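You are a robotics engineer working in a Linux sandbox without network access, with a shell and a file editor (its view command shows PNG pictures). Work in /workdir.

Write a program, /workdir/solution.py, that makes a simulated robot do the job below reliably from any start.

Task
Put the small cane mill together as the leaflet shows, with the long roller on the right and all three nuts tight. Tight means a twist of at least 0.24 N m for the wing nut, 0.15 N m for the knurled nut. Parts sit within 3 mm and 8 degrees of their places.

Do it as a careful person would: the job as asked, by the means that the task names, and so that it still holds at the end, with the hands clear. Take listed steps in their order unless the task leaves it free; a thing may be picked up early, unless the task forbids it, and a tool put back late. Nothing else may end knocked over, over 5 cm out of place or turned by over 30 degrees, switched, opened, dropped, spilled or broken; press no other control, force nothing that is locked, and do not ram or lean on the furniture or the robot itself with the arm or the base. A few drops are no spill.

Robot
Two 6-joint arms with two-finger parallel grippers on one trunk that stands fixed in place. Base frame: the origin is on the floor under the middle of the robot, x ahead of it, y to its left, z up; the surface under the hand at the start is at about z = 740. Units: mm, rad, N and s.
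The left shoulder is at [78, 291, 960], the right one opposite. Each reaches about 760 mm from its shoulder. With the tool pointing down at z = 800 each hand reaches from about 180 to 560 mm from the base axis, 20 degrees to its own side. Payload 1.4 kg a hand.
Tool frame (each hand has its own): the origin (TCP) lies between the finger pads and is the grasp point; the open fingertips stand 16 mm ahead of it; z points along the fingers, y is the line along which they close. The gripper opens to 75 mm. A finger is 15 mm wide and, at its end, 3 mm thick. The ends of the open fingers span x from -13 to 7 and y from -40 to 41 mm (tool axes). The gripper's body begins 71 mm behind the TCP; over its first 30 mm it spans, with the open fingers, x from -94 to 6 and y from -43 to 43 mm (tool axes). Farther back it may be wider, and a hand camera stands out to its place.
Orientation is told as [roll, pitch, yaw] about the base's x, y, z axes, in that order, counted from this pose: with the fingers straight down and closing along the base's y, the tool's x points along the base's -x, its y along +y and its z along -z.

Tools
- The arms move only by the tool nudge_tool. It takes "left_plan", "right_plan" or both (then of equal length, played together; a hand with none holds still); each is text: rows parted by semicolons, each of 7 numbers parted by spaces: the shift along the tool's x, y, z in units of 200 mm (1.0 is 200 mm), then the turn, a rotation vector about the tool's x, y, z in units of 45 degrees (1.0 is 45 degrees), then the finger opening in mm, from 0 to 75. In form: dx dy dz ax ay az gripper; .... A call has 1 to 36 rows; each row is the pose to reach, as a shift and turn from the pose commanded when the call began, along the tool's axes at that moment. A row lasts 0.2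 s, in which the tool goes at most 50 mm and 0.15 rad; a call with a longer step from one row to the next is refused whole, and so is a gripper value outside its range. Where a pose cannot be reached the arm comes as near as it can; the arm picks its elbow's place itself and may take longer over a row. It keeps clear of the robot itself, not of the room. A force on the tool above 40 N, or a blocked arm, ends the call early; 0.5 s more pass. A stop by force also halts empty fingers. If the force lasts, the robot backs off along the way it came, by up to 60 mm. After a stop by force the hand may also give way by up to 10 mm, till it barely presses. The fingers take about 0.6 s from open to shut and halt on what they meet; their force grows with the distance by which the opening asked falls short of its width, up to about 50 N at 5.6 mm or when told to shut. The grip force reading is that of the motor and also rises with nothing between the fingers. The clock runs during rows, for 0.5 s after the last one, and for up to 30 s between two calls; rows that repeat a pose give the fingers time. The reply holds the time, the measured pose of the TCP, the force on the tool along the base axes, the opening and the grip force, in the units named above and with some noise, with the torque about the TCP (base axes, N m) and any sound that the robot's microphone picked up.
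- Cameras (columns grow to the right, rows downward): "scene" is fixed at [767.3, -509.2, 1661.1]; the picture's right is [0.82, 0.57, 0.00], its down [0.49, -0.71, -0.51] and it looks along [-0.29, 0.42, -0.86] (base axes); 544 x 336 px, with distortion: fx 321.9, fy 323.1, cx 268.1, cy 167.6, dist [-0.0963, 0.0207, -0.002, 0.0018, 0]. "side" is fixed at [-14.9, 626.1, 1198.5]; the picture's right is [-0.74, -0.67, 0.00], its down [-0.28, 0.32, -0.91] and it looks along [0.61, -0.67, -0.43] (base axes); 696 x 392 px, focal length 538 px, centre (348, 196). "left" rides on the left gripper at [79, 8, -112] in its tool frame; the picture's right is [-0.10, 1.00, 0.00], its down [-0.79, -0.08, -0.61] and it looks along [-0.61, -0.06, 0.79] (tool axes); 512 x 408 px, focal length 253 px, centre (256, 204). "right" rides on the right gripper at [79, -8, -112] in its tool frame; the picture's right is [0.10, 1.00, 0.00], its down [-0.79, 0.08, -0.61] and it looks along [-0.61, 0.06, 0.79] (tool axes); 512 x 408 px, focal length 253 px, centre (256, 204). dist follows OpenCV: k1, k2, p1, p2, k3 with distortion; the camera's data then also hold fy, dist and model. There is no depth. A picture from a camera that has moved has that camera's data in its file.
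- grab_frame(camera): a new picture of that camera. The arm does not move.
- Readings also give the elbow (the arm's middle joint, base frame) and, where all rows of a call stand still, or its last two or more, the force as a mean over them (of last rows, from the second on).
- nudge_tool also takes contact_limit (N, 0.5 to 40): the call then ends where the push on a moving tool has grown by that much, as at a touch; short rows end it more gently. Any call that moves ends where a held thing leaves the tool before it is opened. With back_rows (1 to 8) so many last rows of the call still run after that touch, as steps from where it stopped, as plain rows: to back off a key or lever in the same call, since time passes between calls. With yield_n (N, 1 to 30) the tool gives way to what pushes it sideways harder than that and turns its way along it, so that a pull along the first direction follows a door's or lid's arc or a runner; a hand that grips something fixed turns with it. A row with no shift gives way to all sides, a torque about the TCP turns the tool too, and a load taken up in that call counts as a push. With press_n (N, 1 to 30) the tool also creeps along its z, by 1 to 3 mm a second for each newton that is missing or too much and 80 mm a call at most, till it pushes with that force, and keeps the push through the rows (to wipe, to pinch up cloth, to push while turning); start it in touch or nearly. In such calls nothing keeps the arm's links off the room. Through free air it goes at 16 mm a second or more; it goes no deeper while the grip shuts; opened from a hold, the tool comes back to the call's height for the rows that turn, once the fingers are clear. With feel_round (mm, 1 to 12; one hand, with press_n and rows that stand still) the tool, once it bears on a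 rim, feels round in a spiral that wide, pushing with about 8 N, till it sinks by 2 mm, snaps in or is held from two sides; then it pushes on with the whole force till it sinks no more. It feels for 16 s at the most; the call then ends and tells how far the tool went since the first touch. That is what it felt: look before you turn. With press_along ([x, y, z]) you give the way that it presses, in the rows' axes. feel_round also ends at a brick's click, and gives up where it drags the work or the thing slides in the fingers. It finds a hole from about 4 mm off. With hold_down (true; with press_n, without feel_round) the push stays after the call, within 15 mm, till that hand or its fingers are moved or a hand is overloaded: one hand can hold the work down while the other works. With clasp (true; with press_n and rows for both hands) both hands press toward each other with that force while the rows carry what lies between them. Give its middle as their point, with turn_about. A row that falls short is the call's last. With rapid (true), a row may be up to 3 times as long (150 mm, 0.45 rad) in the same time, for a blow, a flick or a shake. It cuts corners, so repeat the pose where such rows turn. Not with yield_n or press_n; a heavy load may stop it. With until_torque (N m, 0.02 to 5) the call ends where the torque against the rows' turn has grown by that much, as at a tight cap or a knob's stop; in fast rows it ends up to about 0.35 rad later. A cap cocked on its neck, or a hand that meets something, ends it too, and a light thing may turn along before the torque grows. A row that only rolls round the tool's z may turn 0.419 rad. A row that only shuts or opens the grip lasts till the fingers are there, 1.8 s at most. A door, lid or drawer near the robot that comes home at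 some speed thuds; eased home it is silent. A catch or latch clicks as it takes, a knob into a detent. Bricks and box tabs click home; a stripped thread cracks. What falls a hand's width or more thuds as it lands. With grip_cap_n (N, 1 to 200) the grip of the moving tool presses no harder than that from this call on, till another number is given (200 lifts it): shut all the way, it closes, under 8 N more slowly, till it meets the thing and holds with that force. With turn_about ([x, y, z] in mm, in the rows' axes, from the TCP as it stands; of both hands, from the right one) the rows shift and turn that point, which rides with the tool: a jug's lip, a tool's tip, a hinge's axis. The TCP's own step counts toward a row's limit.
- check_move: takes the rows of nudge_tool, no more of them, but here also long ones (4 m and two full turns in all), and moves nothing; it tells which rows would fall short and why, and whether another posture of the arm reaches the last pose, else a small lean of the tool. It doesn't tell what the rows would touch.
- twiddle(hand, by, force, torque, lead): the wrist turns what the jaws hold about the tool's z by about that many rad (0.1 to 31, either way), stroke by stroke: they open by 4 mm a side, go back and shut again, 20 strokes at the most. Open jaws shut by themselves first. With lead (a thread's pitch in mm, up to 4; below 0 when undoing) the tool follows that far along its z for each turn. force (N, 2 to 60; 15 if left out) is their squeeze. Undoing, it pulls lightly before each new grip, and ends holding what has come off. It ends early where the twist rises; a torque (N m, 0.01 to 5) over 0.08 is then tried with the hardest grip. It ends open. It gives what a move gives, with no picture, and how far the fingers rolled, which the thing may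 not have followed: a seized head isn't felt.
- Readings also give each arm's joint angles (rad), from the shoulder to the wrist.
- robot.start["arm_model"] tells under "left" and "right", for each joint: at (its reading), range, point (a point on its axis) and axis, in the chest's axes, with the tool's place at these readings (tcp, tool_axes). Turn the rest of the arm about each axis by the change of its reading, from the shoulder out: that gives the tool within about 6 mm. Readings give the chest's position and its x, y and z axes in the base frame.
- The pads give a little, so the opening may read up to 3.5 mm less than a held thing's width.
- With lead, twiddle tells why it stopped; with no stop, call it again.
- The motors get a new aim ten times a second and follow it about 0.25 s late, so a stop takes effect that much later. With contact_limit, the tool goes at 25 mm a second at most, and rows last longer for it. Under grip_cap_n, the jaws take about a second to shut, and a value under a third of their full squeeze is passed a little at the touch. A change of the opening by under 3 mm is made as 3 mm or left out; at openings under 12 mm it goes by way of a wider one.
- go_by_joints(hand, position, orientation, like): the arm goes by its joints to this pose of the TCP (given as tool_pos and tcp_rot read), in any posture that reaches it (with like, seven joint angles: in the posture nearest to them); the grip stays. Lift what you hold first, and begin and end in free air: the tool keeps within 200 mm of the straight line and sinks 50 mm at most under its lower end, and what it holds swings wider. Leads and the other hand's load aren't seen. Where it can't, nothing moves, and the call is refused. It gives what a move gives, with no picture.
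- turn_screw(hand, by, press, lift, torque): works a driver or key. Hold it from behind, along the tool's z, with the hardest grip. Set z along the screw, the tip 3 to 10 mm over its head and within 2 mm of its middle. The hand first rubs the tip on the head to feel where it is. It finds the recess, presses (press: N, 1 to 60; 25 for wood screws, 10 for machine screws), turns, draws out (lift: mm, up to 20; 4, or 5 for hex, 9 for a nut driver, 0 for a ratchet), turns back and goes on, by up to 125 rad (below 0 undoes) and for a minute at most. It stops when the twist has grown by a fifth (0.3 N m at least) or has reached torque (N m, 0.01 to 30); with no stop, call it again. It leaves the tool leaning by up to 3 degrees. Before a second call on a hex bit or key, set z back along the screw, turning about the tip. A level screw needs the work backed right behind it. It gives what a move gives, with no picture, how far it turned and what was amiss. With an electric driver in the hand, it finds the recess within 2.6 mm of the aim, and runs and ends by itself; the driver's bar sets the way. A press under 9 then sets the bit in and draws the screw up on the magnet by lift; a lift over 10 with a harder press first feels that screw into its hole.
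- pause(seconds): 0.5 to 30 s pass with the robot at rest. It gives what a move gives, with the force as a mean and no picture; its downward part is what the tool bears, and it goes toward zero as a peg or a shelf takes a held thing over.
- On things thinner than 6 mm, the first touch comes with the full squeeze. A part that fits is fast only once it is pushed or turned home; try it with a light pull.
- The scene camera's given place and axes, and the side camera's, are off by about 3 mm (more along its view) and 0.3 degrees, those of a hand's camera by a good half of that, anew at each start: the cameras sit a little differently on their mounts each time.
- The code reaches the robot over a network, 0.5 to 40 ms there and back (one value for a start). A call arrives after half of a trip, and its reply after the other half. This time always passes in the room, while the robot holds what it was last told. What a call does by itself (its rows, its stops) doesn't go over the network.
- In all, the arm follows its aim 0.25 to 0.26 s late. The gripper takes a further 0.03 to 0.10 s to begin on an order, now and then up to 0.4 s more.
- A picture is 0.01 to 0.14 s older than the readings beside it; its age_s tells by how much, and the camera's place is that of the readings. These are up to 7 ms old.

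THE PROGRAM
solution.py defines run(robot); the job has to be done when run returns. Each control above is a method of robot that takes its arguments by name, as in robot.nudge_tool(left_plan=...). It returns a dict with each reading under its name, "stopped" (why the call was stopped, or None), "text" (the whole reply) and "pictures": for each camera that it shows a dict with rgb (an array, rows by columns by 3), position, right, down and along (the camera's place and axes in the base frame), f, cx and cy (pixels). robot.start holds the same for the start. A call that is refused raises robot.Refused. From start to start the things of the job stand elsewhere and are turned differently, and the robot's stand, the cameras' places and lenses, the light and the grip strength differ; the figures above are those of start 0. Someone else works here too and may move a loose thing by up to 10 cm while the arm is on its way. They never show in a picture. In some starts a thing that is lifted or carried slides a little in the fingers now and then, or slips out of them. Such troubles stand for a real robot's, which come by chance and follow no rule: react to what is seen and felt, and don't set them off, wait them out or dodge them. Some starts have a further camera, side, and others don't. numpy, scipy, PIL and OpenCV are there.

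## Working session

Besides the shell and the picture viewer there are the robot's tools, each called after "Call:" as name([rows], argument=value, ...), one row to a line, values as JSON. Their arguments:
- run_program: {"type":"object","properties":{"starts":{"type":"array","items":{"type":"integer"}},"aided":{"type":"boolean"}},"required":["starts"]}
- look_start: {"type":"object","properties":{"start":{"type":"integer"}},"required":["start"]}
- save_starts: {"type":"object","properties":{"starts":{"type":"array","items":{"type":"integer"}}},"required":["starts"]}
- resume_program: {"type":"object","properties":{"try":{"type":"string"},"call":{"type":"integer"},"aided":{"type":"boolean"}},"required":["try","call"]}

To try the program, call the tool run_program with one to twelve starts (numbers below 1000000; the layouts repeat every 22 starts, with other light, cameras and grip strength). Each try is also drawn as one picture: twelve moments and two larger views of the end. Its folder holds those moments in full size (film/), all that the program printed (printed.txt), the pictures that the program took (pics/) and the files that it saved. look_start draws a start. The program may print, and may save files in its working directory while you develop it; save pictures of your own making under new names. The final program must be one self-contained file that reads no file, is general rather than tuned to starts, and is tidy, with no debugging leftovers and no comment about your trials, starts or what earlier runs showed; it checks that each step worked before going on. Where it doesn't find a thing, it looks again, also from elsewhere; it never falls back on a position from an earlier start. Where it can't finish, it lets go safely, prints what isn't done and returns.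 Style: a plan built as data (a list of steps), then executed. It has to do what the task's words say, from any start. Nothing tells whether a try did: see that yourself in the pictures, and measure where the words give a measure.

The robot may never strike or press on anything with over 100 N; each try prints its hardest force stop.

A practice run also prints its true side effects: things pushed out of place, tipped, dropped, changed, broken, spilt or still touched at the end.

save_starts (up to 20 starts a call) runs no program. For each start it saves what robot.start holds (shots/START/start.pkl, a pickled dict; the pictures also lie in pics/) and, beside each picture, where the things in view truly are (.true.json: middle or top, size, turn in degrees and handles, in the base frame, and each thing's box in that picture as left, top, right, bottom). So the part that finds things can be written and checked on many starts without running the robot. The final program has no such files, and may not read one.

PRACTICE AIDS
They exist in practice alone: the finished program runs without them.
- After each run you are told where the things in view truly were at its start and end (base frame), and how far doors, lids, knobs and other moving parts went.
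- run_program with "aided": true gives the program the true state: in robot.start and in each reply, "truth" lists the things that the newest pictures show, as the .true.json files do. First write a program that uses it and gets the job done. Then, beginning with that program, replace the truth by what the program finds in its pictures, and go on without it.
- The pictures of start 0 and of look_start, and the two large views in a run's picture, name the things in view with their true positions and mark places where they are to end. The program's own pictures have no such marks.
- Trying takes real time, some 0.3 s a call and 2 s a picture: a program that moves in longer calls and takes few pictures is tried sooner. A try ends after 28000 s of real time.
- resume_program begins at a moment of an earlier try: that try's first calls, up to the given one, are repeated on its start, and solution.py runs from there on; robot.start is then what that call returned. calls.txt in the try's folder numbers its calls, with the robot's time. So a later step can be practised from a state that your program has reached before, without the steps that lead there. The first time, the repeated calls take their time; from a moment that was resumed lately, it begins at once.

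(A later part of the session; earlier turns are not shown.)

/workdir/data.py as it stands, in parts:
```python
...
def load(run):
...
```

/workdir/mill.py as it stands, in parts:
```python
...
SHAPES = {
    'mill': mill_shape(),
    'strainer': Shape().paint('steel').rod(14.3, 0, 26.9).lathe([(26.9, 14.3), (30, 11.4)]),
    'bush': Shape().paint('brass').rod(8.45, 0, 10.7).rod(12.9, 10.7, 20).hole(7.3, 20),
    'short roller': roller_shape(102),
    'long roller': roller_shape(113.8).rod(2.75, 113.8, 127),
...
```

```bash
cd /workdir; cat src/50_arm.py src/60_world.py; cat dev.py det1.py solution.py build.py
```

```text
# -------------------------------------------------------------------------------------- arms

class Arm(Frame):
    """One arm: moves it in spite of its soft, sticky joints, and estimates where its tool truly is.

    The true pose is the read one with constant joint offsets, a misplaced foot, and a stray
    error that changes with the posture.
    """

    STIFFNESS = np.array([80.0, 80, 80, 10, 10, 10])
    FLEX = 1 / 12
    STRAY = np.array([4, 4, 4, 0.008, 0.008, 0.008])
    JOINTS = [0, 1, 3, 4, 5, 6]

    def __init__(self, robot, belief, side):
        self.robot, self.belief, self.side, self.linkage = robot, belief, side, Linkage(side)
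        self.errors = np.zeros(18)
        self.slot = belief.enrol(self, [*[0.02] * 3, *[0.045] * 3, *[8] * 3, *[0.01] * 3, *self.STRAY])
        self.lag = np.outer([-1, 1], [0.007, 0.027, 0.022, 0.02, 0.017, 0.014])
        self.held, self.weight = None, 0.0
        self.fingers = [Thing(belief, kind, self) for kind in ('finger -', 'finger +')]
        self.parts = [*self.fingers, Thing(belief, 'palm', self), Thing(belief, 'camera', self)]
        self.read(robot.start)
        self.aim, self.seen_at, self.grip = self.q, self.q, self.opening
        data = robot.start['pictures'][side]
        axes = Rotation.from_matrix(np.transpose([data['right'], data['down'], data['along']])).as_matrix()
        mount = inverse(self.linkage.forward(self.q)) @ pose(data['position'], axes)
        self.camera = Frame(belief, self, mount, [1.8] * 3 + [0.003] * 3)

    def read(self, reply):
        def value(name):
            return np.array(reply[f'{self.side}_{name}'], float)

        axes = Rotation.from_euler('xyz', value('tcp_rot')).as_matrix() @ FINGERS_DOWN
        self.q = self.linkage.solve(pose(value('tool_pos'), axes))
        self.opening, self.force, self.moment = float(value('opening')), value('force'), value('moment')
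        for finger, side in zip(self.fingers, both(0.5)):
            finger.local = pose((0, side * self.opening, 0))

    # where the tool truly is

    def fade(self, q):
        """How much of the stray error that was last seen still holds at this posture."""
        return np.exp(-np.linalg.norm(q - self.seen_at) ** 2 / 2)

    def true_pose(self, q):
        offsets, foot, stray = self.errors.reshape(3, 6)
        T, stray = self.linkage.forward(q + offsets), stray * self.fade(q)
        position = T[:3, 3] + foot[:3] + np.cross(foot[3:], T[:3, 3] - self.linkage.foot) + stray[:3]
        return pose(position, rot(foot[3:] + stray[3:]) @ T[:3, :3])

    @property
    def bent(self):
        """The joint angles with the links' flexing taken off."""
        return self.q - self.FLEX * (self.aim - self.q)

    @property
    def pose(self):
        return self.true_pose(self.bent)

    def jacobian(self):
        T, points, axes = self.linkage.chain(self.q + self.errors[:6])
        J = np.zeros((6, Belief.SIZE))
        J[:, self.slot] = np.hstack([twists(axes, points), adjoint(pose(self.linkage.foot)), adjoint(pose(T[:3, 3]))])
        return J

    def correct(self, change):
        self.errors = self.errors + change

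    def catch_up(self):
        """Lets the stray error grow uncertain by the way that the arm has gone since."""
        slot, fade = slice(self.slot.stop - 6, self.slot.stop), self.fade(self.bent)
        self.errors[12:] *= fade
        self.belief.transform(slot, fade * np.eye(Belief.SIZE)[slot])
        self.belief.loosen(slot, self.STRAY * min(1.2, 0.08 + 2 * np.linalg.norm(self.bent - self.seen_at)))
        self.seen_at = self.bent

    def posture(self, T):
        """The joint angles to be read when the tool truly stands at this pose."""
        asked = T
        for _ in range(3):
            q = self.linkage.solve(asked) - self.errors[:6]
            asked = self.linkage.forward(q + self.errors[:6]) @ inverse(self.true_pose(q)) @ T
        return self.linkage.solve(asked) - self.errors[:6]

    # moving

    def effort(self, force=(0, 0, 0), torque=(0, 0, 0), point=None, q=None):
        """How far the joints' aims must lead for the tool to exert this force and torque."""
        q = self.q if q is None else q
        J = self.linkage.jacobian(q, self.linkage.forward(q)[:3, 3] + (0 if point is None else point - self.position))
        return (J[:3].T @ force / 1000 + J[3:].T @ torque) / self.STIFFNESS

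    def send(self, aims, grip=None, **options):
        """Plays the joint aims as rows; returns why that was stopped, if it was."""
        self.grip = self.grip if grip is None else float(np.clip(grip, 0, 75))
        rows, last = [], self.aim
        for aim in aims:
            step = difference(self.linkage.forward(last), self.linkage.forward(aim))
            count = int(max(np.linalg.norm(step[:3]) / 40, np.linalg.norm(step[3:]) / 0.125)) + 1
            rows.extend(np.linspace(last, aim, count + 1)[1:])
            last = aim
        for first in range(0, len(rows), 36):
            start, batch = self.linkage.forward(self.aim), rows[first:first + 36]
            steps = (difference(start, self.linkage.forward(aim)) / np.repeat([200, np.pi / 4], 3) for aim in batch)
            plan = ';'.join(' '.join(f'{value:.6f}' for value in (*step, self.grip)) for step in steps)
            reply = self.robot.nudge_tool(**{self.side + '_plan': plan}, **options)
            self.aim = batch[-1]
            self.read(reply)
            if reply['stopped'] or any('out of reach' in key for key in reply):
                self.jump(self.q)
                return reply['stopped'] or 'out of reach'
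        return None

    def jump(self, q):
        """Goes by the joints, which also makes the commanded pose known again."""
        T, like = self.linkage.forward(q), np.zeros(7)
        like[self.JOINTS] = q
        angles = Rotation.from_matrix(T[:3, :3] @ FINGERS_DOWN).as_euler('xyz')
        self.read(self.robot.go_by_joints(hand=self.side, position=T[:3, 3].tolist(), orientation=angles.tolist(),
                                          like=like.tolist()))
        self.aim = q

    def lead(self, q, way):
        """The aim that drags the joints through this posture, each in its way from -1 to 1."""
        return q + self.lag.mean(0) + way * (self.lag[1] - self.lag[0]) / 2 + self.effort(self.weight * UP, q=q)

    def follow(self, postures, grip=None, learn=True):
        """Goes through the postures, one for each row, and comes to rest with slack joints."""
        steps = np.diff([self.q, *postures], axis=0)
        ways = np.clip(steps / 0.001, -1, 1)
        aims = [self.lead(q, way) for q, way in zip(postures, ways)]
        stop = self.send(aims + aims[-1:] * 3 + [self.lead(postures[-1], 0)], grip)
        if learn and not stop:
            for joint in np.flatnonzero(abs(steps[-4:].sum(0)) > 0.012):
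                self.lag[int(steps[-1, joint] > 0), joint] += 0.6 * np.clip(postures[-1] - self.q, -0.008, 0.008)[joint]
        return stop

    def line(self, start, goal, pace):
        """Postures along the straight way between two true poses, this many millimetres apart."""
        step = difference(start, goal)
        count = int(max(np.linalg.norm(step[:3]), 280 * np.linalg.norm(step[3:])) / pace) + 2
        return [self.posture(between(start, goal, share)) for share in np.linspace(0, 1, count + 1)[1:]]

    def glide(self, goal, pace=8, **options):
        return self.follow(self.line(self.pose, goal, pace), **options)


# ------------------------------------------------------------------------------------- world

# How each kind of thing stands: its heights over the table, and the turn after which it looks the same.
Stance = namedtuple('Stance', 'heights period')
STANCES = {
    'mill': Stance([0], 4 * QUARTER), 'plate': Stance([12, 0], 2 * QUARTER), 'crank': Stance([0], 4 * QUARTER),
    'gear': Stance([0], QUARTER), 'long roller': Stance([8], QUARTER), 'short roller': Stance([8], QUARTER),
    'block': Stance([0], 2 * QUARTER), 'rest': Stance([0], 2 * QUARTER), 'bush': Stance([0], 0),
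    'knurled nut': Stance([0], 0), 'strainer': Stance([0], 0), 'wing nut': Stance([0], 2 * QUARTER),
}
LOOKALIKES = [{'bush', 'knurled nut'}, {'long roller', 'short roller'}, {'strainer', 'wing nut'}]
Find = namedtuple('Find', 'merit kind pose')


def standing(position=3.0, yaw=0.1):
    """The uncertainty of something that stands on the table."""
    return np.array([position, position, 0.25, 0.003, 0.003, yaw])


def yaws(kind, step):
    period = STANCES[kind].period
    return np.linspace(0, period, max(1, round(period / step)), endpoint=False)


class World:
    """What is known of the table and the hands, kept up to date by pictures."""

    GRAIN = np.diag(np.square([0.08] * 3 + [0.0015] * 3))
    SURE = 0.42

    def __init__(self, robot):
        self.robot, self.belief = robot, Belief()
        self.left, self.right = self.arms = [Arm(robot, self.belief, side) for side in ('left', 'right')]
        self.things, self.lost = [], []

    def all(self, kind):
        return [thing for thing in self.things if thing.kind == kind]

    def fitter(self, picture, shape, but=None):
        bodies = picture.hands + [(thing.shape, thing.pose) for thing in self.things if thing is not but]
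        return Fitter(picture, shape, bodies)

    def shoot(self, arm):
        """A new picture from this arm's camera."""
        arm.catch_up()
        picture = Picture(self.robot.grab_frame(camera=arm.side)['pictures'][arm.side], arm.camera)
        picture.hands = []
        if not arm.held:
            for finger in arm.fingers:
                self.sight(picture, finger)
        self.refresh(picture)
        return picture

    def refresh(self, picture):
        picture.fix()
        picture.hands = [(part.shape, part.pose) for arm in self.arms for part in arm.parts
                         if part.kind != 'camera' or arm.camera is not picture.camera]

    def sight(self, picture, thing, widest=np.inf):
        """Fits a thing to the picture and, if it is there, learns from that; None if too little shows."""
        rows = self.belief.relation(thing, picture.camera)
        spread = rows @ self.belief.spread @ rows.T + self.GRAIN
        fit = self.fitter(picture, thing.shape, thing).fit(thing.pose, spread, widest)
        if fit and fit.share > self.SURE:
            self.belief.observe(thing, picture.camera, inverse(picture.pose) @ fit.pose, spread, fit.spread)
            self.refresh(picture) if picture.hands else picture.fix()
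        return fit

    # finding things

    def votes(self, kind, pictures):
        """The poses at which this kind's colours best show in the pictures, each with its score."""
        shape, charts = SHAPES[kind], []
        for picture in pictures:
            hidden = sum(picture.outline(*body) for body in self.fitter(picture, None).screens)
            charts.append(picture.colours(cv2.dilate(hidden, np.ones((3, 3))) > 0))
        probes = shape.probes()
        colour, points = next(iter(probes.items()))
        heart = {colour: points[np.argsort(np.linalg.norm(points - points[:, 2].mean() * UP, axis=1))[:6]]}

        def vote(spots, yaw, probes):
            evidence = np.vstack([picture.sample(chart[colour], spots, points @ rot_z(-yaw))
                                  for picture, chart in zip(pictures, charts) for colour, points in probes.items()])
            return evidence.sum(0) / (abs(evidence).sum(0) + 0.5 * len(evidence) / len(pictures))

        found = []
        for height in STANCES[kind].heights:
            spots = bench(max(3, shape.radius / 25)) + height * UP
            spots = np.vstack([part[vote(part, 0, heart) > 0] for part in np.array_split(spots, 4)])[:20000]
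            if not len(spots):
                continue
            turns = yaws(kind, 8 / shape.girth)
            scores = np.array([vote(spots, yaw, probes) for yaw in turns])
            best, turn = scores.max(0), turns[scores.argmax(0)]
            for _ in range(5):
                k = best.argmax()
                if best[k] > 0.05:
                    found.append((best[k], flat_pose(*spots[k], turn[k])))
                best[np.linalg.norm(spots - spots[k], axis=1) < 0.8 * shape.girth] = -1
        return found

    def find_mill(self, picture):
        """Looks for the mill's base, which then tells every later picture where its camera is."""
        mill = self.lost[0] if self.lost else Thing(self.belief, 'mill')
        for _, guess in self.votes('mill', [picture])[:2]:
            mill.put(None, guess, standing(25, 0.15))
            fit = self.sight(picture, mill, 8)
            if fit and fit.share > self.SURE:
                self.things, self.lost = [mill], []
                return True
        self.lost = [mill]
        return False

    def judge(self, kind, guess, pictures):
        """Fits a thing of this kind near the guess; returns how well its edges match, and its pose."""
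        shape = SHAPES[kind]
        fitters = [self.fitter(picture, shape) for picture in pictures]
        fitters.sort(key=lambda fitter: -len(fitter.visible(guess)[0]) / np.linalg.norm(fitter.picture.eye - guess[:3, 3]))
        turns = yaws(kind, 15 * DEG) if shape.girth < 40 else [0]
        spread = np.diag(np.square(standing(3.5, 0.12 if shape.girth < 40 else 0.05)))
        fits = [fitters[0].fit(guess @ flat_pose(yaw=turn), spread) for turn in turns]
        fits = [max(fits, key=lambda fit: fit.share if fit else 0)]
        if not fits[0]:
            return 0, guess
        fits += filter(None, (fitter.fit(fits[0].pose, np.diag(np.square(standing(2, 0.05)))) for fitter in fitters[1:3]))
        return np.average([fit.share for fit in fits], weights=[fit.count for fit in fits]), fits[0].pose

    def search(self, wanted, pictures):
        """Looks for the wanted kinds in the pictures, the big ones first; returns those not found."""
        wanted = list(wanted)
        for kind in STANCES:
            rivals = next((group for group in LOOKALIKES if kind in group), {kind})
            if kind not in wanted:
                continue
            finds = [Find(share + 0.2 * vote, rival, T) for rival in sorted(rivals) for vote, guess in self.votes(rival, pictures)
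                     for share, T in [self.judge(rival, guess, pictures)] if share > self.SURE + 0.05]
            taken = []
            for find in sorted(finds, key=lambda find: -find.merit):
                if all(np.linalg.norm(find.pose[:2, 3] - T[:2, 3]) > 1.6 * SHAPES[find.kind].girth for T in taken):
                    taken.append(find.pose)
                    if find.kind in wanted:
                        wanted.remove(find.kind)
                        self.admit(find.kind, find.pose)
        return wanted

    def admit(self, kind, T):
        thing = next((thing for thing in self.lost if thing.kind == kind), None)
        if thing:
            self.lost.remove(thing)
        thing = thing or Thing(self.belief, kind)
        thing.put(None, flat_pose(*T[:3, 3], yaw_of(T)), standing())
        self.things.append(thing)


import os; os.environ['OPENBLAS_NUM_THREADS']='1'
import sys,pickle,time,copy; sys.path.insert(0,'/workdir')
import mill
from mill import *
from show import mont
np.set_printoptions(precision=2,suppress=True,linewidth=220)
NAMES={'brass bush':'bush','short roller':'short roller','long roller':'long roller','mill gear':'gear','bridge plate':'plate','mill crank':'crank','drain strainer':'strainer','wing nut':'wing nut','knurled nut':'knurled nut','bridge rest':'rest','drilled block':'block'}
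def true_pose(t):
    k=NAMES.get(t['name']); T=flat_pose(*t['centre'][:2],t['foot_top_z'][0],t['yaw']*DEG)
    return k,(T@pose([-52,0,0]) if k=='crank' else T)
def overlay(w,pic,scale=2,things=None,box=None):
    im=cv2.resize((255*(pic.rgb[:,:,::-1]/255.)**.6).astype(np.uint8),None,fx=scale,fy=scale,interpolation=cv2.INTER_CUBIC)
    for t in things or w.things+pic.camera.parent.fingers:
        f=w.fitter(pic,t.shape,t); f.MOST=900; P=f.visible(t.pose)[0]
        for p in (pic.project(apply(t.pose,P))[0]+.5)*scale-.5: cv2.circle(im,(int(p[0]*16),int(p[1]*16)),int(min(16,5*scale)),(255,0,255),-1,cv2.LINE_AA,4)
    im=np.ascontiguousarray(im[::-1,::-1])
    return im if box is None else im[int(box[1]*scale):int(box[3]*scale),int(box[0]*scale):int(box[2]*scale)]
class Fake:
    def __init__(s,start): s.start=start
def replay(w,e):
    a=getattr(w,e['side']); a.q,a.aim,a.opening=e['q'],e['aim'],e['opening']
    for f,s in zip(a.fingers,(-.5,.5)): f.local=pose((0,s*a.opening,0))
    a.catch_up(); return a,Picture(e['pic'],a.camera)
def truth_of(k):
    import json,glob
    return [true_pose(t) for t in json.load(open(f'/workdir/shots/{k%22}/pics/000_scene.true.json'))['things'] if t['name'] in NAMES]
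from dev import *
class Rep(Fake):
    def grab_frame(s,camera): return dict(pictures={camera:s.pic})
def shot(w,e,park):
    for a in w.arms: a.q=a.aim=park[a.side]
    a=getattr(w,e['side']); a.q,a.aim,a.opening=e['q'],e['aim'],e['opening']
    for f,s in zip(a.fingers,(-.5,.5)): f.local=pose((0,s*a.opening,0))
    w.robot.pic=e['pic']; return w.shoot(a)
ALL=['plate','crank','gear','gear','long roller','short roller','block','bush','bush','knurled nut','strainer','wing nut','wing nut']
for k in [int(a) for a in sys.argv[1:]] or range(11):
    st,log=pickle.load(open(f'runs/010_start{k}/log.pkl','rb')); w=World(Rep(st)); park={a.side:a.posture(pose((300,-400*a.linkage.sign,1020),tool_axes(0,0))) for a in w.arms}
    t0=time.time(); pics=[]
    for i in (6,7,5,1,2,0):
        p=shot(w,log[i],park); pics.append(p)
        if not w.things:
            if not w.find_mill(p): print('no mill',i); pics.pop(); continue
        f=w.sight(p,w.things[0])
        if not f or f.share<.5: print('mill?',i,f and f.share)
    t1=time.time(); miss=w.search(ALL,pics); out=[]
    tr={tuple(t['centre']):true_pose(t) for e in log for t in e['truth'] if t['name'] in NAMES}
    for t in w.things[1:]:
        d,T=min(((np.linalg.norm(T[:3,3]-t.position),T) for n,T in tr.values() if n==t.kind),key=lambda x:x[0])
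        per=STANCES[t.kind].period
        out.append('%s %.0f'%(t.kind[:5],d)+('/%.0f'%(wrap(yaw_of(T)-yaw_of(t.pose),per)/DEG) if per else ''))
    print(k,'%.1fs %.1fs'%(t1-t0,time.time()-t1),w.things[0].position,miss,' '.join(out))
import os; os.environ['OPENBLAS_NUM_THREADS']='1'
import sys,pickle; sys.path.insert(0,'/workdir')
from mill import *
def run(robot):
    b=Belief(); arms=[Arm(robot,b,s) for s in('left','right')]; log=[]
    def at(a,x,y,z,h,t): s=-a.linkage.sign; return a.posture(pose((x,y*s,z),tool_axes(-h*s*DEG,t*DEG)))
    for a in arms: a.jump(at(a,300,400,1020,0,0))
    for a in arms:
        for P in ((400,330,970,20,0),(390,130,970,12,0),(520,250,950,15,20),(330,230,930,15,-10),(540,380,930,25,25)):
            q=at(a,*P); print(a.follow(list(np.linspace(a.q,q,8)[1:]),75),((a.q-q)*1000).round())
            r=robot.grab_frame(camera=a.side); log.append(dict(side=a.side,q=a.q,aim=a.aim,opening=a.opening,pic=r['pictures'][a.side],truth=r.get('truth')))
        a.follow(list(np.linspace(a.q,at(a,300,400,1020,0,0),8)[1:]))
    pickle.dump((robot.start,log),open('log.pkl','wb'))
import glob
open('/workdir/mill.py','w').write(''.join(open(f).read() for f in sorted(glob.glob('/workdir/src/*.py'))).rstrip()+'\n')
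```

View /workdir/start0/pics/000_scene.png

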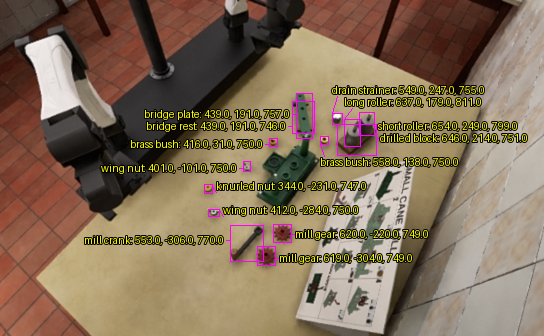

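```bash
cd /workdir; ls v | head -80; ls shots/0/pics; python3 -c "
import json;d=json.load(open('shots/0/pics/000_scene.true.json'))
for t in d['things']: print({k:t[k] for k in t if k!='box'})
print([k for k in d])"; cat show.py
```

```text
a.png
b.png
c.png
000_left.json
000_left.png
000_left.true.json
000_right.json
000_right.png
000_right.true.json
000_scene.json
000_scene.png
000_scene.true.json
000_side.json
000_side.png
000_side.true.json
{'name': 'brass bush', 'centre': [416.0, 31.0, 750.0], 'size': [25.0, 25.0, 20.0], 'yaw': -126.0, 'tilt': 0, 'foot_top_z': [740.0, 760.0]}
{'name': 'short roller', 'centre': [654.0, 249.0, 799.0], 'size': [44.0, 44.0, 102.0], 'yaw': -104.0, 'tilt': 0, 'foot_top_z': [748.0, 850.0]}
{'name': 'mill gear', 'centre': [620.0, -220.0, 749.0], 'size': [54.0, 54.0, 19.0], 'yaw': -90.0, 'tilt': 0, 'foot_top_z': [740.0, 759.0]}
{'name': 'brass bush', 'centre': [558.0, 138.0, 750.0], 'size': [25.0, 25.0, 20.0], 'yaw': -115.0, 'tilt': 0, 'foot_top_z': [740.0, 760.0]}
{'name': 'long roller', 'centre': [637.0, 179.0, 811.0], 'size': [44.0, 44.0, 127.0], 'yaw': -104.0, 'tilt': 0, 'foot_top_z': [748.0, 875.0]}
{'name': 'mill gear', 'centre': [619.0, -304.0, 749.0], 'size': [54.0, 54.0, 19.0], 'yaw': -97.0, 'tilt': 0, 'foot_top_z': [740.0, 759.0]}
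{'name': 'bridge plate', 'centre': [439.0, 191.0, 757.0], 'size': [200.0, 32.0, 10.0], 'yaw': -51.0, 'tilt': 0, 'foot_top_z': [752.0, 762.0]}
{'name': 'mill crank', 'centre': [553.0, -306.0, 770.0], 'size': [124.0, 23.0, 60.0], 'yaw': -95.0, 'tilt': 0, 'foot_top_z': [740.0, 800.0]}
{'name': 'drain strainer', 'centre': [549.0, 247.0, 755.0], 'size': [29.0, 29.0, 30.0], 'yaw': -99.0, 'tilt': 0, 'foot_top_z': [740.0, 770.0]}
{'name': 'wing nut', 'centre': [401.0, -101.0, 750.0], 'size': [36.0, 17.0, 21.0], 'yaw': -23.0, 'tilt': 0, 'foot_top_z': [740.0, 761.0]}
{'name': 'wing nut', 'centre': [412.0, -284.0, 750.0], 'size': [36.0, 17.0, 21.0], 'yaw': 30.0, 'tilt': 0, 'foot_top_z': [740.0, 761.0]}
{'name': 'knurled nut', 'centre': [344.0, -231.0, 747.0], 'size': [24.0, 24.0, 14.0], 'yaw': -108.0, 'tilt': 0, 'foot_top_z': [740.0, 754.0]}
{'name': 'bridge rest', 'centre': [439.0, 191.0, 746.0], 'size': [132.0, 60.0, 12.0], 'yaw': -51.0, 'tilt': 0, 'foot_top_z': [740.0, 752.0]}
{'name': 'drilled block', 'centre': [646.0, 214.0, 751.0], 'size': [140.0, 60.0, 22.0], 'yaw': -104.0, 'tilt': 0, 'foot_top_z': [740.0, 762.0]}
['time_s', 'things']
import sys,cv2,numpy as np
def mont(files,out,cols=2,scale=1.0,crop=None,labels=None):
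    ims=[]
    for i,f in enumerate(files):
        im=cv2.imread(f) if isinstance(f,str) else f
        if crop: im=im[crop[1]:crop[3],crop[0]:crop[2]]
        if scale!=1: im=cv2.resize(im,None,fx=scale,fy=scale,interpolation=cv2.INTER_CUBIC if scale>1 else cv2.INTER_AREA)
        im=im.copy()
        if labels: cv2.putText(im,str(labels[i]),(3,14),0,0.5,(0,255,255),1,cv2.LINE_AA)
        ims.append(im)
    h=max(i.shape[0] for i in ims);w=max(i.shape[1] for i in ims)
    rows=(len(ims)+cols-1)//cols
    M=np.zeros((rows*h,cols*w,3),np.uint8)
    for k,i in enumerate(ims):
        M[k//cols*h:k//cols*h+i.shape[0],k%cols*w:k%cols*w+i.shape[1]]=i
    cv2.imwrite(out,M)
```

```bash
cd /workdir; head -20 runs/010_start0/calls.txt | cut -c1-200; ls runs/010_start0 runs/010_start0/pics | head -40; cat data.py | head -30; cat mills.py | head -30; python3 - <<'E'
from dev import *
for k,s in SHAPES.items(): print(k,len(s.skin),len(s.planes),round(s.radius))
E
```

```text
1 1.3 s go_by_joints
2 2.1 s go_by_joints
3 4.8 s nudge_tool
4 4.8 s grab_frame
5 7.6 s nudge_tool
6 7.6 s grab_frame
7 10.3 s nudge_tool
8 10.3 s grab_frame
9 13.2 s nudge_tool
10 13.2 s grab_frame
11 16.6 s nudge_tool
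12 16.6 s grab_frame
13 19.5 s nudge_tool
14 22.2 s nudge_tool
15 22.3 s grab_frame
16 25.0 s nudge_tool
17 25.0 s grab_frame
18 27.7 s nudge_tool
19 27.7 s grab_frame
20 30.5 s nudge_tool
runs/010_start0:
calls.txt
film
film.png
log.pkl
pics
printed.txt
solution.py

runs/010_start0/pics:
000_left.json
000_left.png
000_right.json
000_right.png
000_scene.json
000_scene.png
000_side.json
000_side.png
004_left.json
004_left.png
007_left.json
007_left.png
009_left.json
009_left.png
012_left.json
012_left.png
014_left.json
014_left.png
018_right.json
018_right.png
021_right.json
021_right.png
023_right.json
023_right.png
026_right.json
026_right.png
028_right.json
028_right.png
import pickle, numpy as np, cv2
from kin import *
def load(run):
    log=pickle.load(open(f'/workdir/runs/{run}/log.pkl','rb'))
    out=[]
    for e in log:
        for c,p in e.get('pics',{}).items():
            d=dict(p); d['cam']=c; d['e']=e
            d['C']=pose(p['position'],Rot.from_matrix(np.array([p['right'],p['down'],p['along']]).T).as_matrix())
            if c in('left','right'): d['q']=np.array(e['r'][c+'_joint angles'])[IDX]
            out.append(d)
    return out
def zoom(rgb,box,s,gam=0.6,grid=0):
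    """box in upright (rotated) pixel coords"""
    im=np.ascontiguousarray(rgb[::-1,::-1,::-1])[box[1]:box[3],box[0]:box[2]]
    im=(255*(im/255.)**gam).astype(np.uint8)
    im=cv2.resize(im,None,fx=s,fy=s,interpolation=cv2.INTER_CUBIC)
    return im
import os; os.environ['OPENBLAS_NUM_THREADS']='1'
from data import *; from models import *; from show import mont
from scipy.optimize import minimize
D,things,Cs=pickle.load(open('cal.pkl','rb')); S=shapes(D)
def cam(p): return pose(p['position'],Rot.from_matrix(np.array([p['right'],p['down'],p['along']]).T).as_matrix())
out={}
for s in range(24):
    p=dict(pickle.load(open(f'shots/{s}/start.pkl','rb'))['pictures']['scene'])
    Km=np.array([[p['f'],0,p['cx']],[0,p['fy'],p['cy']],[0,0,1]]); K2=Km.copy(); K2[1,1]=p['f']
    p['rgb']=cv2.undistort(p['rgb'],Km,p['dist'],None,K2); v=View(p,cam(p))
    g=((v.img[...,1]-v.img[...,0]>12)&(v.img[...,1]-v.img[...,2]>4)).astype(np.float32)*2-1; g=cv2.GaussianBlur(g,(0,0),.7)
    f=lambda x: -(v.mask(S['base'],pose([x[0],x[1],740],rz(x[2]/100)))*g).sum()
    x=min(([x,y,a] for x in (500,520,540,560) for y in range(-160,40,20) for a in (-15,0,15)),key=f)
    x=minimize(f,x,method='Nelder-Mead',options=dict(initial_simplex=np.r_[[x],x+np.eye(3)*8])).x
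    M=pose([x[0],x[1],740],rz(x[2]/100)); out[s]=M
    r=lambda y,sg: int(np.hypot(*(apply(M,[0,y,0])[:2]-[60,300*sg])))
    print(s,x[:2].round(),round(x[2]*.573),'L: studL %d bossL %d bossR %d | R: studL %d bossL %d bossR %d studR %d'%(r(85,1),r(24,1),r(-24,1),r(85,-1),r(24,-1),r(-24,-1),r(-85,-1)))
pickle.dump(out,open('mills.pkl','wb'))
# leaflet, rectified
ims=[]
for i,q in ((11,[(190,465),(1,1),(1,1),(1,1)]),):
    pass
im=cv2.rotate(cv2.imread('runs/003_start0/pics/013_right.png'),cv2.ROTATE_180)
src=np.float32([(1440-1024,872-576),(1683-1024,866-576),(1689-1024,1016-576),(1437-1024,1032-576)])/2+[0,120]
im=(255*(im/255.)**.55).astype(np.uint8)
a=cv2.warpPerspective(im,cv2.getPerspectiveTransform(np.float32(src),np.float32([(0,0),(900,0),(900,800),(0,800)])),(900,800),flags=cv2.INTER_CUBIC)
cv2.imwrite('v/a.png',a)
mill 5700 220 150
strainer 508 44 21
bush 295 44 16
short roller 1093 72 51
long roller 1146 94 64
plate 1570 6 101
wing nut 222 38 21
gear 722 100 29
crank 908 74 69
knurled nut 266 22 14
block 994 6 77
rest 308 12 72
finger - 1885 36 70
finger + 1885 36 70
palm 1858 18 105
camera 658 12 67
```

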